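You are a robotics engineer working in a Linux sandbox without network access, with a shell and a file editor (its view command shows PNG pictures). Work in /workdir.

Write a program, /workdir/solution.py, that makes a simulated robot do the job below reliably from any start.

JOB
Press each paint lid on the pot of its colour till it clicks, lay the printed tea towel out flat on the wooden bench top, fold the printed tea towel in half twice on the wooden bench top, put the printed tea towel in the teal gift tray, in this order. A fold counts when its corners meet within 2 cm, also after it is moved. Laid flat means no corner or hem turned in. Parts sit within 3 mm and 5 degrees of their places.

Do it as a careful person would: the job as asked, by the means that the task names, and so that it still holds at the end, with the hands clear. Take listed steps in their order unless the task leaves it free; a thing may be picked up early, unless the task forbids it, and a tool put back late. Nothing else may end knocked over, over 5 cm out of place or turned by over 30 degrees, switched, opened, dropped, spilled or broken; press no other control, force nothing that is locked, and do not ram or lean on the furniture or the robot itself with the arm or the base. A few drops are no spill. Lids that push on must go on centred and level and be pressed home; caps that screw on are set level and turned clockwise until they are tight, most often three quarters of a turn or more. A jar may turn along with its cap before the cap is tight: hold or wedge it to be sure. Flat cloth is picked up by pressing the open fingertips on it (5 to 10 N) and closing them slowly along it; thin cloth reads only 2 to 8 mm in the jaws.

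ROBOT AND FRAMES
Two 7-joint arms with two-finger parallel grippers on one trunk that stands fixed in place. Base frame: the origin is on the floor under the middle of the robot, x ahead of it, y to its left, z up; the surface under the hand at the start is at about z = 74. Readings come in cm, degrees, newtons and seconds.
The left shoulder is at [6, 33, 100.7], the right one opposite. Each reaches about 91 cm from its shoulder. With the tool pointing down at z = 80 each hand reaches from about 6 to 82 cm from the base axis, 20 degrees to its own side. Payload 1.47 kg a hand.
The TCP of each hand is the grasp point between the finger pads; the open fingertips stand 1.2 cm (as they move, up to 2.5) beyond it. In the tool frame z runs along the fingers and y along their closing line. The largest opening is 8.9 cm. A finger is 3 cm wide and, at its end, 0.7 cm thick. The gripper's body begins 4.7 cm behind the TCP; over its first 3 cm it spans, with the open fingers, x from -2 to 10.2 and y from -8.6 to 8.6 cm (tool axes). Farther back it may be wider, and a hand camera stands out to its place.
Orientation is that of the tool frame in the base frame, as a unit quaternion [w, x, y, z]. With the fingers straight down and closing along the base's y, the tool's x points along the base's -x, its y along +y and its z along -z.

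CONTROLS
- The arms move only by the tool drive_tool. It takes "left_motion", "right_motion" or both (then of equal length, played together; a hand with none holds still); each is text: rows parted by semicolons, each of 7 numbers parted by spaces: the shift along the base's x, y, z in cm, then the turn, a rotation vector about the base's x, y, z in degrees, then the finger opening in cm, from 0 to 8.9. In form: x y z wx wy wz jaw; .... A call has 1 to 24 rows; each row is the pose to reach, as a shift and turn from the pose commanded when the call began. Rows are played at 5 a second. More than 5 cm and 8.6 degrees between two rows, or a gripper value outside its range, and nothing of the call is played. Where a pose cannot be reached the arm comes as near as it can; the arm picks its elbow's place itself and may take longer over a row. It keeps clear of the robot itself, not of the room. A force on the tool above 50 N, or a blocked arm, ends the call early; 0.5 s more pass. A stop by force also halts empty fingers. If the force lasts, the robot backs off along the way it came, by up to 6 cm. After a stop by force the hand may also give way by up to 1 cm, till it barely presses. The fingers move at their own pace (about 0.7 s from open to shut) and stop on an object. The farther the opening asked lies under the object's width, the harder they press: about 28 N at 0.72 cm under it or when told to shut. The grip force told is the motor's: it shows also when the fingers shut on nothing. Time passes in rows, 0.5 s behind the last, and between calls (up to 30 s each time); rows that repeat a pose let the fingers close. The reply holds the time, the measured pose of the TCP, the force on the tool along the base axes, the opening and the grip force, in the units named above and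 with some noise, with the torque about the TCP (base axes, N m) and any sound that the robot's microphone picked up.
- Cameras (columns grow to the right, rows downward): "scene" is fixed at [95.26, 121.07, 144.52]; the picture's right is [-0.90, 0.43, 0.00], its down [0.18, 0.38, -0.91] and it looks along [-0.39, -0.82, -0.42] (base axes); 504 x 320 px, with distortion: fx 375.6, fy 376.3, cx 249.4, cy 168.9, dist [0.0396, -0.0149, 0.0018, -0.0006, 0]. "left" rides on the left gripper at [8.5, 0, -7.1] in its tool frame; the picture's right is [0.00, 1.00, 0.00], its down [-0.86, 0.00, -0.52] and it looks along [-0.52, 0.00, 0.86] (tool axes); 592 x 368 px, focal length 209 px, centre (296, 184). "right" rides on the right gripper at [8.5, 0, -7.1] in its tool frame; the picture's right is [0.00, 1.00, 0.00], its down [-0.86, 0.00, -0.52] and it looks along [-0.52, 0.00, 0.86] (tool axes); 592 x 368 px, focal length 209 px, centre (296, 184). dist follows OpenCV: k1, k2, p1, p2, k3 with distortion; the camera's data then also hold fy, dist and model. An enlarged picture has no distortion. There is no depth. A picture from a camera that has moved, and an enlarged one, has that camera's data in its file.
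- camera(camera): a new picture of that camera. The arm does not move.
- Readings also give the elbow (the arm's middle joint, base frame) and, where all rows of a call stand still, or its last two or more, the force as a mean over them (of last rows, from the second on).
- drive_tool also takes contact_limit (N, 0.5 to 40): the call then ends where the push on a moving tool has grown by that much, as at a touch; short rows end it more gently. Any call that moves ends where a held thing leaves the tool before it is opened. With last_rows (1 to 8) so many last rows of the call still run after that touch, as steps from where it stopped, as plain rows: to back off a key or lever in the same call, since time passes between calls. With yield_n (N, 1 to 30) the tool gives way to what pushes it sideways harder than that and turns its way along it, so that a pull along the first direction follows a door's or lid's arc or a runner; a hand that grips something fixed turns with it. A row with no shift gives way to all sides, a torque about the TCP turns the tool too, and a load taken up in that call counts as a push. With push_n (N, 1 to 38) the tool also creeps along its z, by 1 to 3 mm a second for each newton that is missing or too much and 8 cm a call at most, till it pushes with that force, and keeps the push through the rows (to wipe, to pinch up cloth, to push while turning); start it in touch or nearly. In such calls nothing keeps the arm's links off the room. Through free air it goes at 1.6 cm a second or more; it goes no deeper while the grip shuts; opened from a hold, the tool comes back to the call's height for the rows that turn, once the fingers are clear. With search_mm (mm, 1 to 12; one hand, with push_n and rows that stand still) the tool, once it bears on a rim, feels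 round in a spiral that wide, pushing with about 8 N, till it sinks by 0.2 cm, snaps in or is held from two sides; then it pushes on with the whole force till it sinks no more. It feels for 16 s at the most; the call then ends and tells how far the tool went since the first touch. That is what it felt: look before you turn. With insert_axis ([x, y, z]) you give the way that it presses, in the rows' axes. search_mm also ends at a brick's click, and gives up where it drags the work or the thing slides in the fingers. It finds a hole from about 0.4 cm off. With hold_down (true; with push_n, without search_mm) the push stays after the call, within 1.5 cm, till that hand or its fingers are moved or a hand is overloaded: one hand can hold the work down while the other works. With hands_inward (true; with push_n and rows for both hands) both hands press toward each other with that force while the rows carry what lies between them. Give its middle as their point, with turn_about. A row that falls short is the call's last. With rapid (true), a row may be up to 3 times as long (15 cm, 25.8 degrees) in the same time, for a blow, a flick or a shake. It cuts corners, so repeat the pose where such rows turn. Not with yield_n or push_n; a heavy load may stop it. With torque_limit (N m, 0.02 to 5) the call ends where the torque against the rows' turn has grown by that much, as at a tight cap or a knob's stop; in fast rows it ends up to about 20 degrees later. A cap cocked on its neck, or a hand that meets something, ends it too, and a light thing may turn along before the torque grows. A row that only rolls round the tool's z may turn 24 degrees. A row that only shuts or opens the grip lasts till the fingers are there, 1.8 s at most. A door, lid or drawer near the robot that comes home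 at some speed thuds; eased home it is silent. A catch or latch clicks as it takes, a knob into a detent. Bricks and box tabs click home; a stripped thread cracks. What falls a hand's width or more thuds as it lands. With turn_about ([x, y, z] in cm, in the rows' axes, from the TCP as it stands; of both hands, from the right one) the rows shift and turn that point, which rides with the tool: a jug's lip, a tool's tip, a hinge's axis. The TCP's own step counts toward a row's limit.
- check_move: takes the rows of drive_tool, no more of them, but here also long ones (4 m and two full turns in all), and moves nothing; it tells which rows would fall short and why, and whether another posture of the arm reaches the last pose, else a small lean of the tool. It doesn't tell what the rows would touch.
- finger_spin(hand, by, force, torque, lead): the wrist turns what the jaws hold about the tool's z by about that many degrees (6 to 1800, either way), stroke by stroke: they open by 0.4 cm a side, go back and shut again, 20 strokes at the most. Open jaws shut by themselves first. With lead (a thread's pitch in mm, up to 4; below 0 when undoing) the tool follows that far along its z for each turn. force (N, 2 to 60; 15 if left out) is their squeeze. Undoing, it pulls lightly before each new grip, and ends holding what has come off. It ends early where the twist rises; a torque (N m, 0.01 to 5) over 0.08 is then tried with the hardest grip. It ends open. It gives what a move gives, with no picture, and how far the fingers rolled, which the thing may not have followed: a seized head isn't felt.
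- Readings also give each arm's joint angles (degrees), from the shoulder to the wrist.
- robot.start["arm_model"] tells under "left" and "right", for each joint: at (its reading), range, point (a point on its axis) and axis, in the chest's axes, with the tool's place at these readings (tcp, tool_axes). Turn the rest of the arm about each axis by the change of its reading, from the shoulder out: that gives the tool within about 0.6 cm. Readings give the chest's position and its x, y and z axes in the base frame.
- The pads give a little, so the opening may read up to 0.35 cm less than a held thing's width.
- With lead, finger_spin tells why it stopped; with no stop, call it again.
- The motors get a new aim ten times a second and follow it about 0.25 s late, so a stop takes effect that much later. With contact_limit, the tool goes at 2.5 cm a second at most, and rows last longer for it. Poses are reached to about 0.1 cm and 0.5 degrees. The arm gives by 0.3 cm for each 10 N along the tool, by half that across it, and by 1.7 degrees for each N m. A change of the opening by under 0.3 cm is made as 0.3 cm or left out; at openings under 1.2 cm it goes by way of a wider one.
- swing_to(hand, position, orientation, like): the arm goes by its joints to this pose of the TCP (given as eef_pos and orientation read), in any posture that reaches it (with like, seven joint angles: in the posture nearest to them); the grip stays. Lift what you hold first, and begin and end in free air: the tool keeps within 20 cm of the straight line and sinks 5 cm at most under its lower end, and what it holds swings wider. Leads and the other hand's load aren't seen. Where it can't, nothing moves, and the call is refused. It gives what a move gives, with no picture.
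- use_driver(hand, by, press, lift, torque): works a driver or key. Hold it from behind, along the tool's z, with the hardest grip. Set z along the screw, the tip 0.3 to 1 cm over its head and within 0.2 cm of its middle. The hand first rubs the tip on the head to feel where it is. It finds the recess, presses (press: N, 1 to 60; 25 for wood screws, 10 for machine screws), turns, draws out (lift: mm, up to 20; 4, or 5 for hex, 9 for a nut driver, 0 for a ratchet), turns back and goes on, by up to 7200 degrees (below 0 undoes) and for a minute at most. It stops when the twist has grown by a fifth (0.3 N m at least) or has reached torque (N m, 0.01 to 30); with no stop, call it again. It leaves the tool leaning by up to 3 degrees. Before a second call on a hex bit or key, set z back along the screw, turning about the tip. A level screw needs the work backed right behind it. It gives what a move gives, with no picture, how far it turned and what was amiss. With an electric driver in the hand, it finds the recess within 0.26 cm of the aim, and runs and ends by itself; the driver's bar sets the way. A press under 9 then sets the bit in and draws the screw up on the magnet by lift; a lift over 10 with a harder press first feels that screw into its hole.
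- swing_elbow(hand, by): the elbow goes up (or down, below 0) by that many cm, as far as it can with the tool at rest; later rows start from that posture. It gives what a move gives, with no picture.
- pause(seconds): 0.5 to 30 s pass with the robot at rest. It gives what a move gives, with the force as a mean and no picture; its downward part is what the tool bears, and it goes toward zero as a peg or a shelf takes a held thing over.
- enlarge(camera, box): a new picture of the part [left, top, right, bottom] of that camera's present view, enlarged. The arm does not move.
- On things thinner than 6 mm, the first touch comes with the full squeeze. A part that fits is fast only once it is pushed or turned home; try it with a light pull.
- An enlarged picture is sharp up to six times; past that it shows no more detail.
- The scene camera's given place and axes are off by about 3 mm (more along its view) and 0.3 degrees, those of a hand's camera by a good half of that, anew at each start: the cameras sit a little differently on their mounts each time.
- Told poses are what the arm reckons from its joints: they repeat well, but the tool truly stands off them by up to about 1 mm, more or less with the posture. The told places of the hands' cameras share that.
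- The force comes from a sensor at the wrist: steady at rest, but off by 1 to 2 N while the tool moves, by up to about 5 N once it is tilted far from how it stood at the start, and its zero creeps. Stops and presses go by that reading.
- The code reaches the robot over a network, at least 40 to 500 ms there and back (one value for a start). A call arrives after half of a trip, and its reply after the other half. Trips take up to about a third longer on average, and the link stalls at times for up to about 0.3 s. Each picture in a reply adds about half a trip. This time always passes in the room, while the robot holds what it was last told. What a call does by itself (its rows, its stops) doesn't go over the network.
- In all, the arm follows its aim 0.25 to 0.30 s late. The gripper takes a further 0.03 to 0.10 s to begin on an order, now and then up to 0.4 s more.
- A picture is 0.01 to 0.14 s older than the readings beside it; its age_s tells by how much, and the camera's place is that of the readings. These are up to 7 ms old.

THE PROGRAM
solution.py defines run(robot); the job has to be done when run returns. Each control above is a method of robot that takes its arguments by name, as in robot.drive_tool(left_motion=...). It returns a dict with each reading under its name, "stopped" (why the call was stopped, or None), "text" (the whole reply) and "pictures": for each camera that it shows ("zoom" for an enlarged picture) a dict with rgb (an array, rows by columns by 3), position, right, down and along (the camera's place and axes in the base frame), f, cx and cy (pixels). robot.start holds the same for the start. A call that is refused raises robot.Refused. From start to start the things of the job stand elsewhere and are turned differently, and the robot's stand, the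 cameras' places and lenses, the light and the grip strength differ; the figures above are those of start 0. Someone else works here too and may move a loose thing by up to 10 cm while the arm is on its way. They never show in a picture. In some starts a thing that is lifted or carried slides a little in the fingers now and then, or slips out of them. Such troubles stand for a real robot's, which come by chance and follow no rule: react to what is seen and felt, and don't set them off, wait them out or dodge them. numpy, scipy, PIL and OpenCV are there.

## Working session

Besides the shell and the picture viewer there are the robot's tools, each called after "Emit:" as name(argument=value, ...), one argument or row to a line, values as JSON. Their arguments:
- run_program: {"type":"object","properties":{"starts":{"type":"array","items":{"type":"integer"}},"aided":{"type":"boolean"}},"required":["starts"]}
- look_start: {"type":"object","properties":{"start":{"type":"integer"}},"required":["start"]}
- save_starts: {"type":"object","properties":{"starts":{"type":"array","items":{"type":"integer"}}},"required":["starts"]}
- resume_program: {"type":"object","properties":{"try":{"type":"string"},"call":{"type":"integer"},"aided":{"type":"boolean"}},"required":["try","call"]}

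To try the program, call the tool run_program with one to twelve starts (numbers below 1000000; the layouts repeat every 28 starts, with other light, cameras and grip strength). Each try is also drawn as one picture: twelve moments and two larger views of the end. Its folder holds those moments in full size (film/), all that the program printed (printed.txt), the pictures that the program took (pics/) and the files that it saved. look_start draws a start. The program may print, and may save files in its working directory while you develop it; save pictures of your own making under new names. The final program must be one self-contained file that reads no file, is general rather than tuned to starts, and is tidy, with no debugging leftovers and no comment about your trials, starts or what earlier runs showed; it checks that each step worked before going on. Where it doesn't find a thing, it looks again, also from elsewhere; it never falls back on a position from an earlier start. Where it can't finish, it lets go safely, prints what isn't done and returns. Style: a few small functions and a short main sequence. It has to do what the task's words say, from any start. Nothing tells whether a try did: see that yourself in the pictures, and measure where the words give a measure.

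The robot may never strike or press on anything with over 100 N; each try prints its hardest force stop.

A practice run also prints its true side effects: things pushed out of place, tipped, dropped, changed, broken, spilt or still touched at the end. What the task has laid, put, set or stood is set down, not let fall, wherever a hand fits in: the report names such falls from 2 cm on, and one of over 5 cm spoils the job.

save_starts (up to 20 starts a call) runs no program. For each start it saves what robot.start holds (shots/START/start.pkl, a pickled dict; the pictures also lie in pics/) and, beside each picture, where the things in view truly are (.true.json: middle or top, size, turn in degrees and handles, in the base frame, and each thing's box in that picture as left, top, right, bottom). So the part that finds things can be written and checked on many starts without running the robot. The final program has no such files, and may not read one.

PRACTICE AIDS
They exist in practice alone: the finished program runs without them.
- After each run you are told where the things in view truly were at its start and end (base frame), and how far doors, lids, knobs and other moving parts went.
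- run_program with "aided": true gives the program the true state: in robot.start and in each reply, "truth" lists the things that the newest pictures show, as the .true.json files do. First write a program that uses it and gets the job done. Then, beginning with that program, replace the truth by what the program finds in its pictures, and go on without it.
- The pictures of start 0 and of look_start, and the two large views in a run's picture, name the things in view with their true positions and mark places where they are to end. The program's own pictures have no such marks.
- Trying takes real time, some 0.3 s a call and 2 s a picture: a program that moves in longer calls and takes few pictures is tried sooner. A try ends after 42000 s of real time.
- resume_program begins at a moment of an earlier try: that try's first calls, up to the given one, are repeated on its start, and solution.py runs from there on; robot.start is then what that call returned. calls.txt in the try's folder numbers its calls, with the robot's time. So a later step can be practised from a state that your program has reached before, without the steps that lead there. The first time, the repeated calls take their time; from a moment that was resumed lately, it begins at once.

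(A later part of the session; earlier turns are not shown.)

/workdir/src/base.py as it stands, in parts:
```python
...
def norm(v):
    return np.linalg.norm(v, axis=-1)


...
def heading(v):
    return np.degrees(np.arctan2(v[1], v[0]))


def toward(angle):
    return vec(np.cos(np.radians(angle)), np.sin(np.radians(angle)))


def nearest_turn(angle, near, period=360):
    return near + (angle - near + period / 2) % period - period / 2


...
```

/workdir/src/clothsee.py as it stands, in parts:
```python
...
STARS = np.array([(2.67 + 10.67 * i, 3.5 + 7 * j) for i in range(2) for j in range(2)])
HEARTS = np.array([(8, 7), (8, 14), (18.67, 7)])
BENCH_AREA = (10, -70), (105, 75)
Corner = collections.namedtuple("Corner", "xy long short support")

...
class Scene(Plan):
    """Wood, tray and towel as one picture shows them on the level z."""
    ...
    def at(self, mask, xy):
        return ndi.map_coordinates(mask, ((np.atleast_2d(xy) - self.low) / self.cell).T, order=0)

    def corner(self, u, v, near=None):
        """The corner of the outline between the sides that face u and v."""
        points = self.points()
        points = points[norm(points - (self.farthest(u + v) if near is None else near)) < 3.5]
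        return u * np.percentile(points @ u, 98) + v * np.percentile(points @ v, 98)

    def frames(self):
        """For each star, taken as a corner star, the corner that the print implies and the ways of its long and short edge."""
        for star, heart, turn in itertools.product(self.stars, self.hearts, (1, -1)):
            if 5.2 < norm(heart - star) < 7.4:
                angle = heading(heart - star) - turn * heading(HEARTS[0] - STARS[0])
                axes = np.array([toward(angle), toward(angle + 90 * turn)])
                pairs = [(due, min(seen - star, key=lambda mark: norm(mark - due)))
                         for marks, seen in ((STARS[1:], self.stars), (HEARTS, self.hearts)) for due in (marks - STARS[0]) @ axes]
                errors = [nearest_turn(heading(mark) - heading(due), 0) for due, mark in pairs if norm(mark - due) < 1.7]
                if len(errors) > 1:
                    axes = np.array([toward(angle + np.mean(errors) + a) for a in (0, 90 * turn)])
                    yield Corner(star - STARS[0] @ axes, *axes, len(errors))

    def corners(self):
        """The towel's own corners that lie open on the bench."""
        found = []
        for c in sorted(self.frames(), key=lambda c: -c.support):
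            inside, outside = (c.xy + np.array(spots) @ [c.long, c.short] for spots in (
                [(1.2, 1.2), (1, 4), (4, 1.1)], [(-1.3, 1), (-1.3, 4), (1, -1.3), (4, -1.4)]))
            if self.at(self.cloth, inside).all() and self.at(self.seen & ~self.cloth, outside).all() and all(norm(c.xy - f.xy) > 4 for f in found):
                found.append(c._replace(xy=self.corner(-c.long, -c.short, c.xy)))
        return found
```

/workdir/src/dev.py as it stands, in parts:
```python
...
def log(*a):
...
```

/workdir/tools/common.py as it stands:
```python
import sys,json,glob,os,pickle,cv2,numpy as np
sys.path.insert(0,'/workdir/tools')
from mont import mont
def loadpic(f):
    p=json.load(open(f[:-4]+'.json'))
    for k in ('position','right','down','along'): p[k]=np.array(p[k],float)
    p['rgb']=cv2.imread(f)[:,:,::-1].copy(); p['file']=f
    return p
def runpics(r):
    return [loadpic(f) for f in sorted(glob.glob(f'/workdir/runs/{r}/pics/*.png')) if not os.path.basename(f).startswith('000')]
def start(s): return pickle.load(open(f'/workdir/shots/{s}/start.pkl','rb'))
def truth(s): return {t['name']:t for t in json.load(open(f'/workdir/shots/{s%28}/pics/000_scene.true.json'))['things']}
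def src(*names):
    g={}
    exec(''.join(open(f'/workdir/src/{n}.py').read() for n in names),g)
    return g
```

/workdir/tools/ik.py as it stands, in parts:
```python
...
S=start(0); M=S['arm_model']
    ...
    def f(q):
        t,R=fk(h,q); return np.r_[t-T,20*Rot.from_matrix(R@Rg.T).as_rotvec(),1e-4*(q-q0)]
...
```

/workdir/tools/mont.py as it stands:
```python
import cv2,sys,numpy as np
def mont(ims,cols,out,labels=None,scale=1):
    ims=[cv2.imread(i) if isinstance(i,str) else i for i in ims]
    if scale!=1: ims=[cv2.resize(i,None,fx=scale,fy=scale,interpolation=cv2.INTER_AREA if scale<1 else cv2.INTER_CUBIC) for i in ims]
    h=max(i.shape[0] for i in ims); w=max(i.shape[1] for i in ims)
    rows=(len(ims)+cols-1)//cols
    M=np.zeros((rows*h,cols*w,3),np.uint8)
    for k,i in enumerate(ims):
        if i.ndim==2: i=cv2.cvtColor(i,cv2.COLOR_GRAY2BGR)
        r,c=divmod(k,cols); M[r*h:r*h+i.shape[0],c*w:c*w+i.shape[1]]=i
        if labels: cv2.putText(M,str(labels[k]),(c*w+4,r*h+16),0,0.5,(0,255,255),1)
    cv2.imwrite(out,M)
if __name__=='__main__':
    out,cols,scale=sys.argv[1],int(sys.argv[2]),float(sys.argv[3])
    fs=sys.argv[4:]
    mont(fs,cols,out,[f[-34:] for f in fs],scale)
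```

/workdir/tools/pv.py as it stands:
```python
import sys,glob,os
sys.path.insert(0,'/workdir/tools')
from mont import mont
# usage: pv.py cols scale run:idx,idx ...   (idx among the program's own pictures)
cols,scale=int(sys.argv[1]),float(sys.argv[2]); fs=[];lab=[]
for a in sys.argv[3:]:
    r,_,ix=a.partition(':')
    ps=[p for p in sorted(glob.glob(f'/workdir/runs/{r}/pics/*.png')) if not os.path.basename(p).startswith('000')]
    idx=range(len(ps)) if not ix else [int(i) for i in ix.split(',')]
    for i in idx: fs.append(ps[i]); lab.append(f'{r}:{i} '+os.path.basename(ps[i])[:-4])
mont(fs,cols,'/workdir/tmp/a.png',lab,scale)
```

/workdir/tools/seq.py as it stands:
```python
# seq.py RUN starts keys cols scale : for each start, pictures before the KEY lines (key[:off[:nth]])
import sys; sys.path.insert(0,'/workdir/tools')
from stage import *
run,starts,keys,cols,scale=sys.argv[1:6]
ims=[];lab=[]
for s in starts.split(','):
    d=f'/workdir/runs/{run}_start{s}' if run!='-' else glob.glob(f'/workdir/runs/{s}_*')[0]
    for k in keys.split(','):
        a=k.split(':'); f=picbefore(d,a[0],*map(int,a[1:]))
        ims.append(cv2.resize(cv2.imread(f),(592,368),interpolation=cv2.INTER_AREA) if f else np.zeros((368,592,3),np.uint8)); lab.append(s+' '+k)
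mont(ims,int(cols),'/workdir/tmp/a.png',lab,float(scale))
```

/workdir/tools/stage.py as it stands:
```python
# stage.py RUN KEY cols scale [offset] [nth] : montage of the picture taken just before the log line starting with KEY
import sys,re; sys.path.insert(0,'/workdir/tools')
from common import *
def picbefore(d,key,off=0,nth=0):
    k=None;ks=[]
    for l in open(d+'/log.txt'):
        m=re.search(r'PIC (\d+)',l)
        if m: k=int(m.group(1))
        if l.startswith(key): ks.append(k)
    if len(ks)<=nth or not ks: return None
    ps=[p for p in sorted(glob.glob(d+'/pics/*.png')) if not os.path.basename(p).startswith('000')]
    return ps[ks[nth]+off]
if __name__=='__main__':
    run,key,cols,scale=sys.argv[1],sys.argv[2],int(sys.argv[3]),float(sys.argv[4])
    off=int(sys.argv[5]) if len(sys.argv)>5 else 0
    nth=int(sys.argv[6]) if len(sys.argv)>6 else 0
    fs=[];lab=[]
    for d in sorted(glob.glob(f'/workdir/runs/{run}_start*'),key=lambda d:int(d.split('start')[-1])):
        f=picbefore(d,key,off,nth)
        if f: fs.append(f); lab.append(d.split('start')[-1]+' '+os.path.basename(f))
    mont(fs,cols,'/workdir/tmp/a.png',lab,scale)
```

View /workdir/start0/pics/000_scene.png

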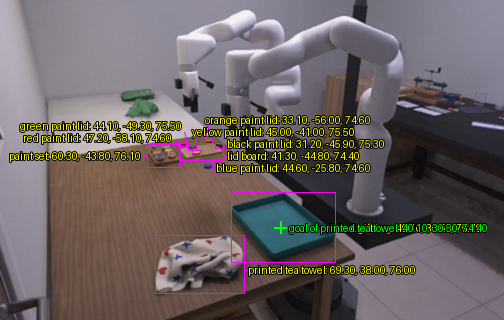

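```bash
cd /workdir && python tools/seq.py 010 20,21 TIP:0:0,TIP:0:1,EARS,VIEW_first,VIEW_flat,VIEW_one 3 0.8; grep -H "^TRAIL" runs/010*/log.txt | cut -c10-130 | head -50; grep -h push_n runs/00[234]*/log.txt | cut -c1-250 | head -4
```

```text
start0/log.txt:TRAIL 32.0 [29.15, 28.48, 6.26, 16.42] [3.62, 2.25, 25.86, 32.05]
start0/log.txt:TRAIL 51.68 [28.68, 2.28, 37.41, 52.06] [24.0, 50.2, 15.7, 3.39]
start1/log.txt:TRAIL 31.18 [23.63, 29.89, 5.25, 16.02] [7.44, 1.49, 28.84, 29.55]
start1/log.txt:TRAIL 52.5 [26.11, 1.57, 39.43, 52.09] [29.85, 51.91, 13.24, 2.28]
start1/log.txt:TRAIL 23.47 [25.56, 22.21, 17.55, 20.06] [10.46, 3.48, 11.75, 10.3]
start1/log.txt:TRAIL 44.36 [25.72, 2.93, 28.55, 43.58] [21.01, 45.33, 17.64, 7.56]
start1/log.txt:TRAIL 41.59 [32.67, 41.58, 28.24, 9.11] [7.95, 2.29, 17.42, 38.64]
start1/log.txt:TRAIL 49.59 [28.05, 2.25, 44.57, 47.61] [27.36, 49.33, 12.3, 2.32]
start13/log.txt:TRAIL 31.25 [29.86, 28.36, 21.87, 15.71] [1.12, 3.5, 9.63, 23.84]
start13/log.txt:TRAIL 37.93 [1.28, 3.5, 29.32, 29.12] [36.33, 38.25, 10.27, 9.77]
start13/log.txt:TRAIL 41.46 [37.53, 35.99, 10.84, 9.57] [3.67, 3.59, 31.57, 39.02]
start13/log.txt:TRAIL 45.06 [23.89, 3.28, 40.42, 43.2] [23.22, 39.87, 10.39, 1.61]
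start13/log.txt:TRAIL 25.87 [18.49, 22.73, 17.82, 14.6] [12.31, 0.9, 15.17, 20.44]
start13/log.txt:TRAIL 43.07 [25.5, 0.81, 41.25, 41.15] [23.42, 40.88, 6.66, 2.49]
start13/log.txt:TRAIL 44.84 [43.57, 45.53, 14.54, 15.01] [0.7, 2.86, 42.59, 40.72]
start13/log.txt:TRAIL 42.75 [0.83, 2.89, 37.9, 36.36] [41.64, 43.76, 7.53, 6.26]
start18/log.txt:TRAIL 32.06 [31.78, 27.48, 17.95, 16.86] [2.62, 4.8, 17.23, 32.9]
start20/log.txt:TRAIL 28.85 [28.32, 28.96, 4.51, 15.65] [3.23, 3.39, 26.01, 23.87]
start20/log.txt:TRAIL 50.93 [27.16, 3.37, 31.4, 49.51] [27.46, 52.15, 21.83, 2.66]
start21/log.txt:TRAIL 31.23 [31.75, 24.94, 17.03, 15.58] [3.87, 11.85, 19.84, 24.33]
start21/log.txt:TRAIL 39.44 [5.35, 16.67, 35.76, 33.57] [40.55, 31.54, 7.44, 6.03]
start21/log.txt:TRAIL 43.74 [43.25, 37.16, 13.28, 5.56] [2.86, 6.52, 39.22, 36.94]
start21/log.txt:TRAIL 45.0 [3.33, 18.3, 43.01, 37.91] [43.2, 31.27, 1.01, 10.53]
start21/log.txt:TRAIL 23.04 [20.7, 12.39, 18.74, 16.68] [2.81, 14.18, 4.06, 21.31]
start21/log.txt:TRAIL 39.8 [2.76, 12.38, 34.75, 33.4] [39.62, 29.49, 4.88, 11.09]
start21/log.txt:TRAIL 42.42 [42.45, 42.68, 7.82, 10.3] [11.92, 2.66, 39.97, 34.51]
start21/log.txt:TRAIL 46.03 [17.12, 2.6, 35.57, 44.31] [35.56, 46.54, 11.29, 0.74]
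start22/log.txt:TRAIL 31.57 [31.56, 28.33, 17.37, 16.39] [3.12, 2.95, 18.36, 28.2]
start22/log.txt:TRAIL 41.4 [3.2, 11.87, 32.25, 33.77] [42.57, 37.65, 12.26, 7.45]
start22/log.txt:TRAIL 45.18 [46.01, 42.23, 15.15, 8.33] [8.07, 3.68, 34.89, 38.64]
start22/log.txt:TRAIL 45.23 [22.99, 3.67, 37.66, 48.52] [23.69, 44.45, 13.66, 7.22]
start24/log.txt:TRAIL 31.5 [27.48, 30.02, 18.93, 15.55] [7.66, 1.55, 14.43, 25.55]
start24/log.txt:TRAIL 50.16 [25.54, 1.54, 36.23, 48.71] [28.66, 49.82, 14.54, 0.39]
start24/log.txt:TRAIL 23.13 [20.86, 24.19, 20.18, 16.61] [1.18, 5.05, 17.86, 13.04]
start24/log.txt:TRAIL 47.41 [31.3, 3.56, 34.17, 44.69] [17.4, 47.44, 14.36, 0.95]
start25/log.txt:TRAIL 33.69 [28.98, 30.84, 19.74, 16.28] [4.4, 2.28, 13.12, 29.74]
start25/log.txt:TRAIL 53.62 [29.08, 2.13, 43.11, 53.74] [24.94, 52.72, 9.76, 2.57]
start25/log.txt:TRAIL 27.22 [20.0, 25.56, 21.81, 18.77] [9.24, 1.85, 15.46, 18.83]
start25/log.txt:TRAIL 48.21 [27.17, 1.91, 39.72, 46.94] [28.5, 48.14, 19.76, 1.31]
start27/log.txt:TRAIL 29.03 [29.55, 28.77, 16.72, 16.09] [4.57, 3.85, 16.5, 27.58]
start27/log.txt:TRAIL 39.43 [5.29, 4.31, 35.52, 39.91] [37.85, 40.01, 11.31, 8.98]
start27/log.txt:TRAIL 42.1 [38.82, 42.91, 15.36, 9.4] [2.27, 3.91, 32.66, 40.34]
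start27/log.txt:TRAIL 38.33 [2.06, 4.13, 27.43, 32.13] [34.28, 39.41, 11.25, 6.44]
start27/log.txt:TRAIL 22.47 [20.14, 21.37, 22.03, 17.27] [1.62, 9.69, 3.22, 4.49]
start27/log.txt:TRAIL 29.71 [17.3, 20.67, 3.32, 8.21] [16.17, 15.48, 29.95, 19.67]
start27/log.txt:TRAIL 23.08 [14.82, 19.3, 22.66, 19.36] [9.38, 13.45, 2.73, 5.69]
start27/log.txt:TRAIL 51.28 [51.17, 39.97, 2.73, 27.86] [3.26, 21.51, 51.46, 24.79]
start4/log.txt:TRAIL 28.88 [29.19, 26.92, 6.76, 15.41] [3.18, 2.92, 21.87, 21.92]
start4/log.txt:TRAIL 43.75 [26.64, 2.82, 33.73, 43.14] [17.55, 44.29, 14.79, 6.14]
start4/log.txt:TRAIL 47.25 [37.33, 47.79, 19.34, 5.81] [11.58, 2.85, 31.76, 43.65]grep: runs/00[234]*/log.txt: No such file or directory
```

View /workdir/tmp/a.png

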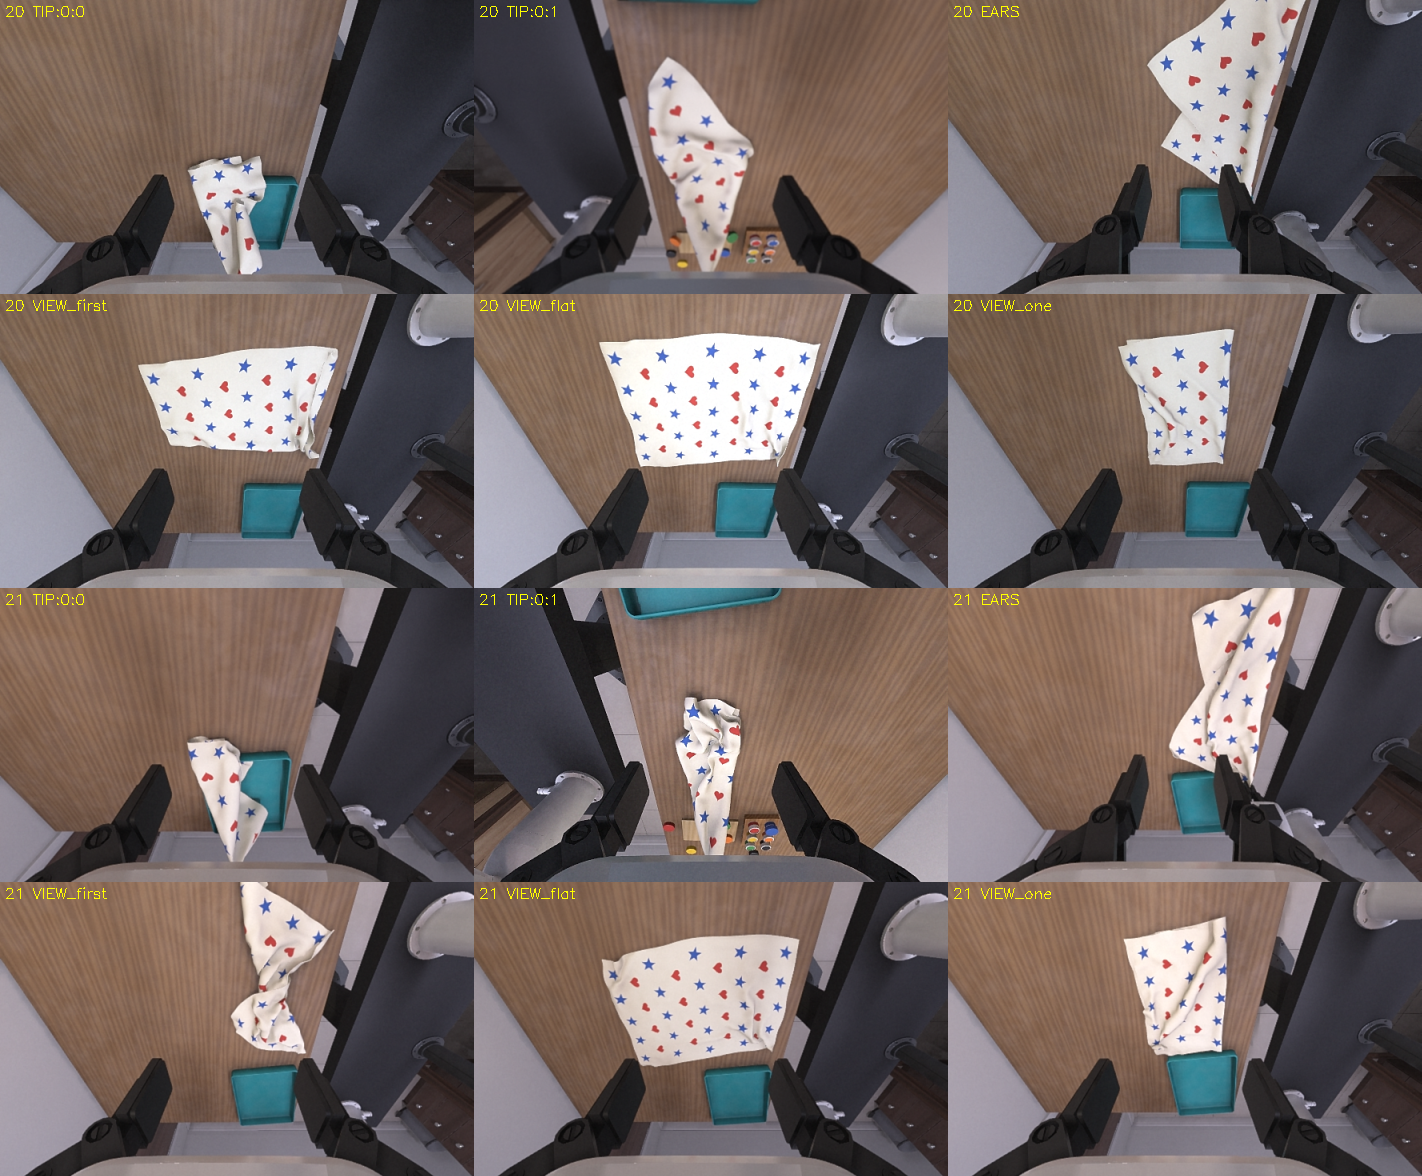

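```bash
cd /workdir && ls runs | head -40 | tr '\n' ' '; grep -h "push_n" runs/00[1234]*/calls.txt | cut -c1-400 | head -3; sed -n 1,18p src/e2.py; grep -h "push" runs/00[23]*/printed.txt | cut -c1-300 | head; python tools/pv.py 3 0.8 $(for d in $(ls runs | grep ^006 | head -6); do echo -n "$d:0 "; done)
```

```text
003_start0 004_start0 004_start3 004_start5 005_start0 005_start12 005_start13 005_start15 005_start17 005_start18 005_start20 005_start21 005_start25 005_start3 005_start5 005_start8 006_start0 006_start12 006_start13 006_start15 006_start17 006_start18 006_start20 006_start21 006_start25 006_start3 006_start5 006_start8 007_start0 007_start11 007_start15 007_start18 007_start2 007_start20 007_start22 007_start23 007_start25 007_start27 007_start7 007_start9 def pinch(b, h, xy, yaw, opening=4.0):
    b.go(h, pose(xy, TOP + 8, yaw), pose(xy, TOP + 1.5, yaw), jaw=opening)
    b.go(h, pose(xy, TOP - 0.5, yaw), step=0.4, contact_limit=3)
    b.fingers([h], opening, opening, *np.linspace(opening, 0, 8), 0, push_n=7)

def run(robot):
    b = Bot(robot)
    T = {t["name"]: t for t in robot.start["truth"]}
    tw = vec(*T["printed tea towel"]["centre"])[:2]
    bx, by, _ = T["wooden bench top"]["top"]
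    b.follow({"left": [pose(tw + [-6, 0], 100, 180)], "right": [pose((50, by - 35), 105, 450 - 180)]})
    b.look("left")
    pinch(b, "left", tw + [-6, 0], 180, 5)
    b.look("left")
    b.go("left", pose(tw + [-6, 0], 100, 180), pose((50, by + 15), 125, 180))
    b.look("left"); b.look("scene"); b.look("right")
    b.go("left", pose((50, by - 5), 125, 180), pose((50, by - 5), 110, 180), pose((50, by + 20), 80, 180), step=2.5)
    b.look("left"); b.look("scene"); b.look("right")
```

View /workdir/tmp/a.png

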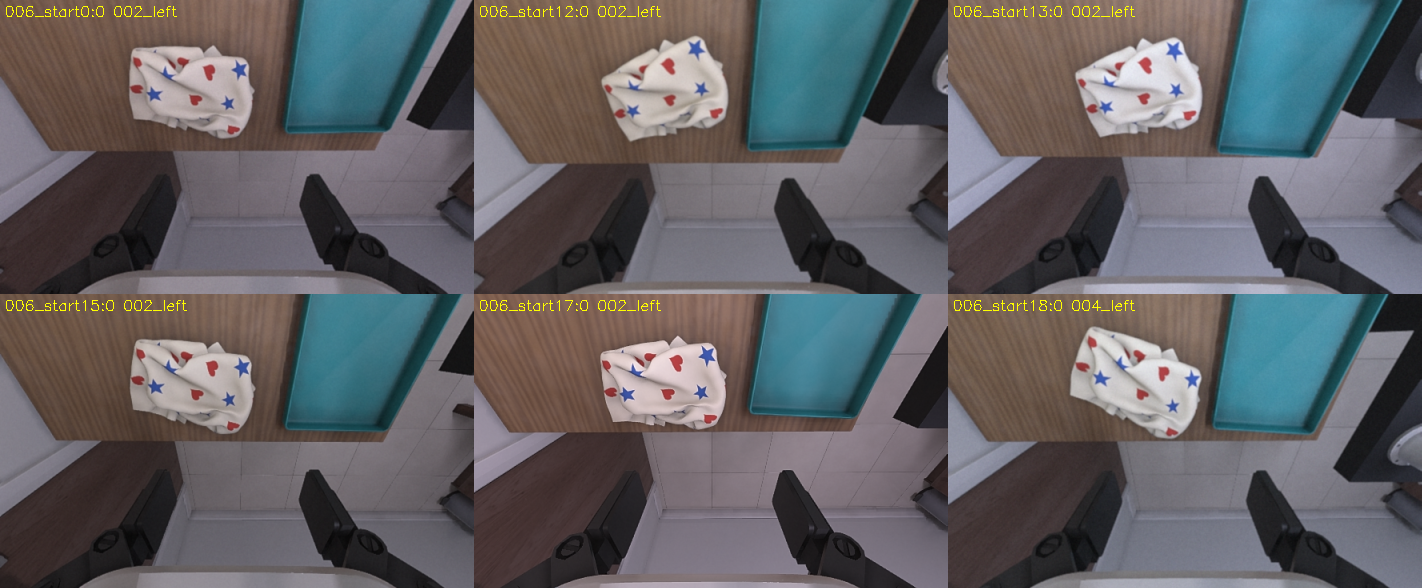

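```bash
cd /workdir && python - <<'E'
import re
s=open('src/clothsee.py').read()
i=s.index('    def frames(self):')
s=s[:i]+'''    def frames(self):
        """For each star, taken as a corner star, the corner that the print implies and the ways of its long and short edge."""
        for star, heart, turn in itertools.product(self.stars, self.hearts, (1, -1)):
            if 5.2 < norm(heart - star) < 7.4:
                angle = heading(heart - star) - turn * heading(HEARTS[0] - STARS[0])
                axes = np.array([toward(angle), toward(angle + 90 * turn)])
                pairs = [(due, min(seen - star, key=lambda mark: norm(mark - due)))
                         for marks, seen in ((STARS[1:], self.stars), (HEARTS, self.hearts)) for due in (marks - STARS[0]) @ axes]
                angle += np.mean([nearest_turn(heading(mark) - heading(due), 0) for due, mark in pairs if norm(mark - due) < 1.7])
                axes = np.array([toward(angle), toward(angle + 90 * turn)])
                yield star - STARS[0] @ axes, axes

    def flaw(self, xy, axes):
        """How much the outline differs from a square corner here; the tip weighs most."""
        spots = np.mgrid[-3:5:0.25, -3:5:0.25].reshape(2, -1).T
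        depth, places = spots.min(1), xy + spots @ axes
        wrong = np.where(depth > 0, ~self.at(self.cloth, places), self.at(self.cloth | ~self.seen, places))
        return np.sum(wrong * (abs(depth) > 0.6) / (1 + norm(spots) / 2)) / 16

    def corners(self, limit=1.0):
        """The towel's own corners that lie open on the bench."""
        found = []
        for c in sorted((Corner(xy, *axes, self.flaw(xy, axes)) for xy, axes in self.frames()), key=lambda c: c.flaw):
            if c.flaw < limit and all(norm(c.xy - f.xy) > 6 for f in found):
                found.append(c._replace(xy=self.corner(-c.long, -c.short, c.xy)))
        return found
'''
s=s.replace('"xy long short support"','"xy long short flaw"')
open('src/clothsee.py','w').write(s)
E
cat > tmp/t9.py <<'E'
import sys,re,time; sys.path.insert(0,'tools')
from common import *
g=src('base','geom','clothsee'); globals().update(g)
rows=[]
for d in sorted(glob.glob('runs/010_start*')):
    s=int(d.split('start')[1]); ps=[p for p in sorted(glob.glob(d+'/pics/*.png')) if not os.path.basename(p).startswith('000')]
    for l in open(d+'/log.txt'):
        m=re.search(r'PIC (\d+)',l)
        if m: k=int(m.group(1))
        if l.startswith(('TIP','VIEW_f')):
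            p=loadpic(ps[k]); S=Scene(p,near_edge=truth(s)['wooden bench top']['top'][0]-40); cs=S.corners(2.0)
            tc=np.array([t for t in json.load(open(d+'/truth%03d.json'%k)) if t['name']=='printed tea towel'][0]['own_corners'])
            for c in cs:
                i=np.argmin(norm(tc[:,:2]-c.xy)); e=norm(tc[i,:2]-c.xy)
                im=np.uint8(S.rgb[...,::-1]).copy(); P=lambda q:tuple(int(v) for v in ((q-S.low)/S.cell)[::-1])
                cv2.line(im,P(c.xy),P(c.xy+8*c.long),(0,255,0)); cv2.line(im,P(c.xy),P(c.xy+4*c.short),(255,0,255))
                rows.append((c.flaw,e,cv2.resize(cv2.getRectSubPix(im,(90,90),P(c.xy+3*c.long+3*c.short)),(130,130)),s,l[0]))
rows.sort(key=lambda r:r[0])
mont([r[2] for r in rows],12,'tmp/a.png',['%.2f e%.1f'%(r[0],r[1]) for r in rows],1); print(len(rows))
E
python tmp/t9.py; python tools/ik.py | cut -c1-200; grep -h "^PROBE\|^THICK" runs/010*/log.txt | head
```

```text
123
[[-175.0, 175.0], [-116.0, 118.0], [-175.0, 175.0], [-3.0, 181.0], [-175.0, 175.0], [-95.0, 178.0], [-175.0, 175.0]]
74 0 [(10, np.float64(4.5)), (13, np.float64(2.7)), (16, np.float64(1.0)), (19, np.float64(0.0)), (22, np.float64(0.0)), (25, np.float64(0.0)), (28, np.float64(0.0))]
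74 15 [(10, np.float64(9.0)), (13, np.float64(7.3)), (16, np.float64(5.5)), (19, np.float64(0.0)), (22, np.float64(0.0)), (25, np.float64(0.0)), (28, np.float64(0.0))]
74 -15 [(10, np.float64(0.0)), (13, np.float64(0.0)), (16, np.float64(0.0)), (19, np.float64(0.0)), (22, np.float64(0.0)), (25, np.float64(0.0)), (28, np.float64(0.0))]
85 0 [(10, np.float64(0.1)), (13, np.float64(0.0)), (16, np.float64(0.0)), (19, np.float64(0.0)), (22, np.float64(0.0)), (25, np.float64(0.0)), (28, np.float64(0.0))]
85 15 [(10, np.float64(4.0)), (13, np.float64(3.0)), (16, np.float64(1.8)), (19, np.float64(0.6)), (22, np.float64(0.0)), (25, np.float64(0.0)), (28, np.float64(0.0))]
85 -15 [(10, np.float64(0.0)), (13, np.float64(0.0)), (16, np.float64(0.0)), (19, np.float64(0.0)), (22, np.float64(0.0)), (25, np.float64(0.0)), (28, np.float64(0.0))]
100 0 [(10, np.float64(0.0)), (13, np.float64(0.0)), (16, np.float64(0.0)), (19, np.float64(0.0)), (22, np.float64(0.0)), (25, np.float64(0.0)), (28, np.float64(0.0))]
100 15 [(10, np.float64(0.0)), (13, np.float64(0.0)), (16, np.float64(0.0)), (19, np.float64(0.0)), (22, np.float64(0.0)), (25, np.float64(0.0)), (28, np.float64(0.0))]
100 -15 [(10, np.float64(0.0)), (13, np.float64(0.0)), (16, np.float64(0.0)), (19, np.float64(0.0)), (22, np.float64(0.0)), (25, np.float64(0.0)), (28, np.float64(0.0))]
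115 0 [(10, np.float64(0.0)), (13, np.float64(0.0)), (16, np.float64(0.0)), (19, np.float64(0.0)), (22, np.float64(0.0)), (25, np.float64(0.0)), (28, np.float64(0.0))]
115 15 [(10, np.float64(0.0)), (13, np.float64(0.0)), (16, np.float64(0.0)), (19, np.float64(0.0)), (22, np.float64(0.0)), (25, np.float64(0.0)), (28, np.float64(0.0))]
115 -15 [(10, np.float64(0.0)), (13, np.float64(0.0)), (16, np.float64(0.0)), (19, np.float64(0.0)), (22, np.float64(0.0)), (25, np.float64(0.0)), (28, np.float64(0.0))]
PROBE 74.37 1.0
PROBE 76.35 -13.2
THICK 2 -1.98
PROBE 74.31 0.6
PROBE 74.05 0.5
THICK 2 0.26
PROBE 74.45 1.1
PROBE 76.29 -8.0
THICK 2 -1.84
PROBE 74.61 0.6
```

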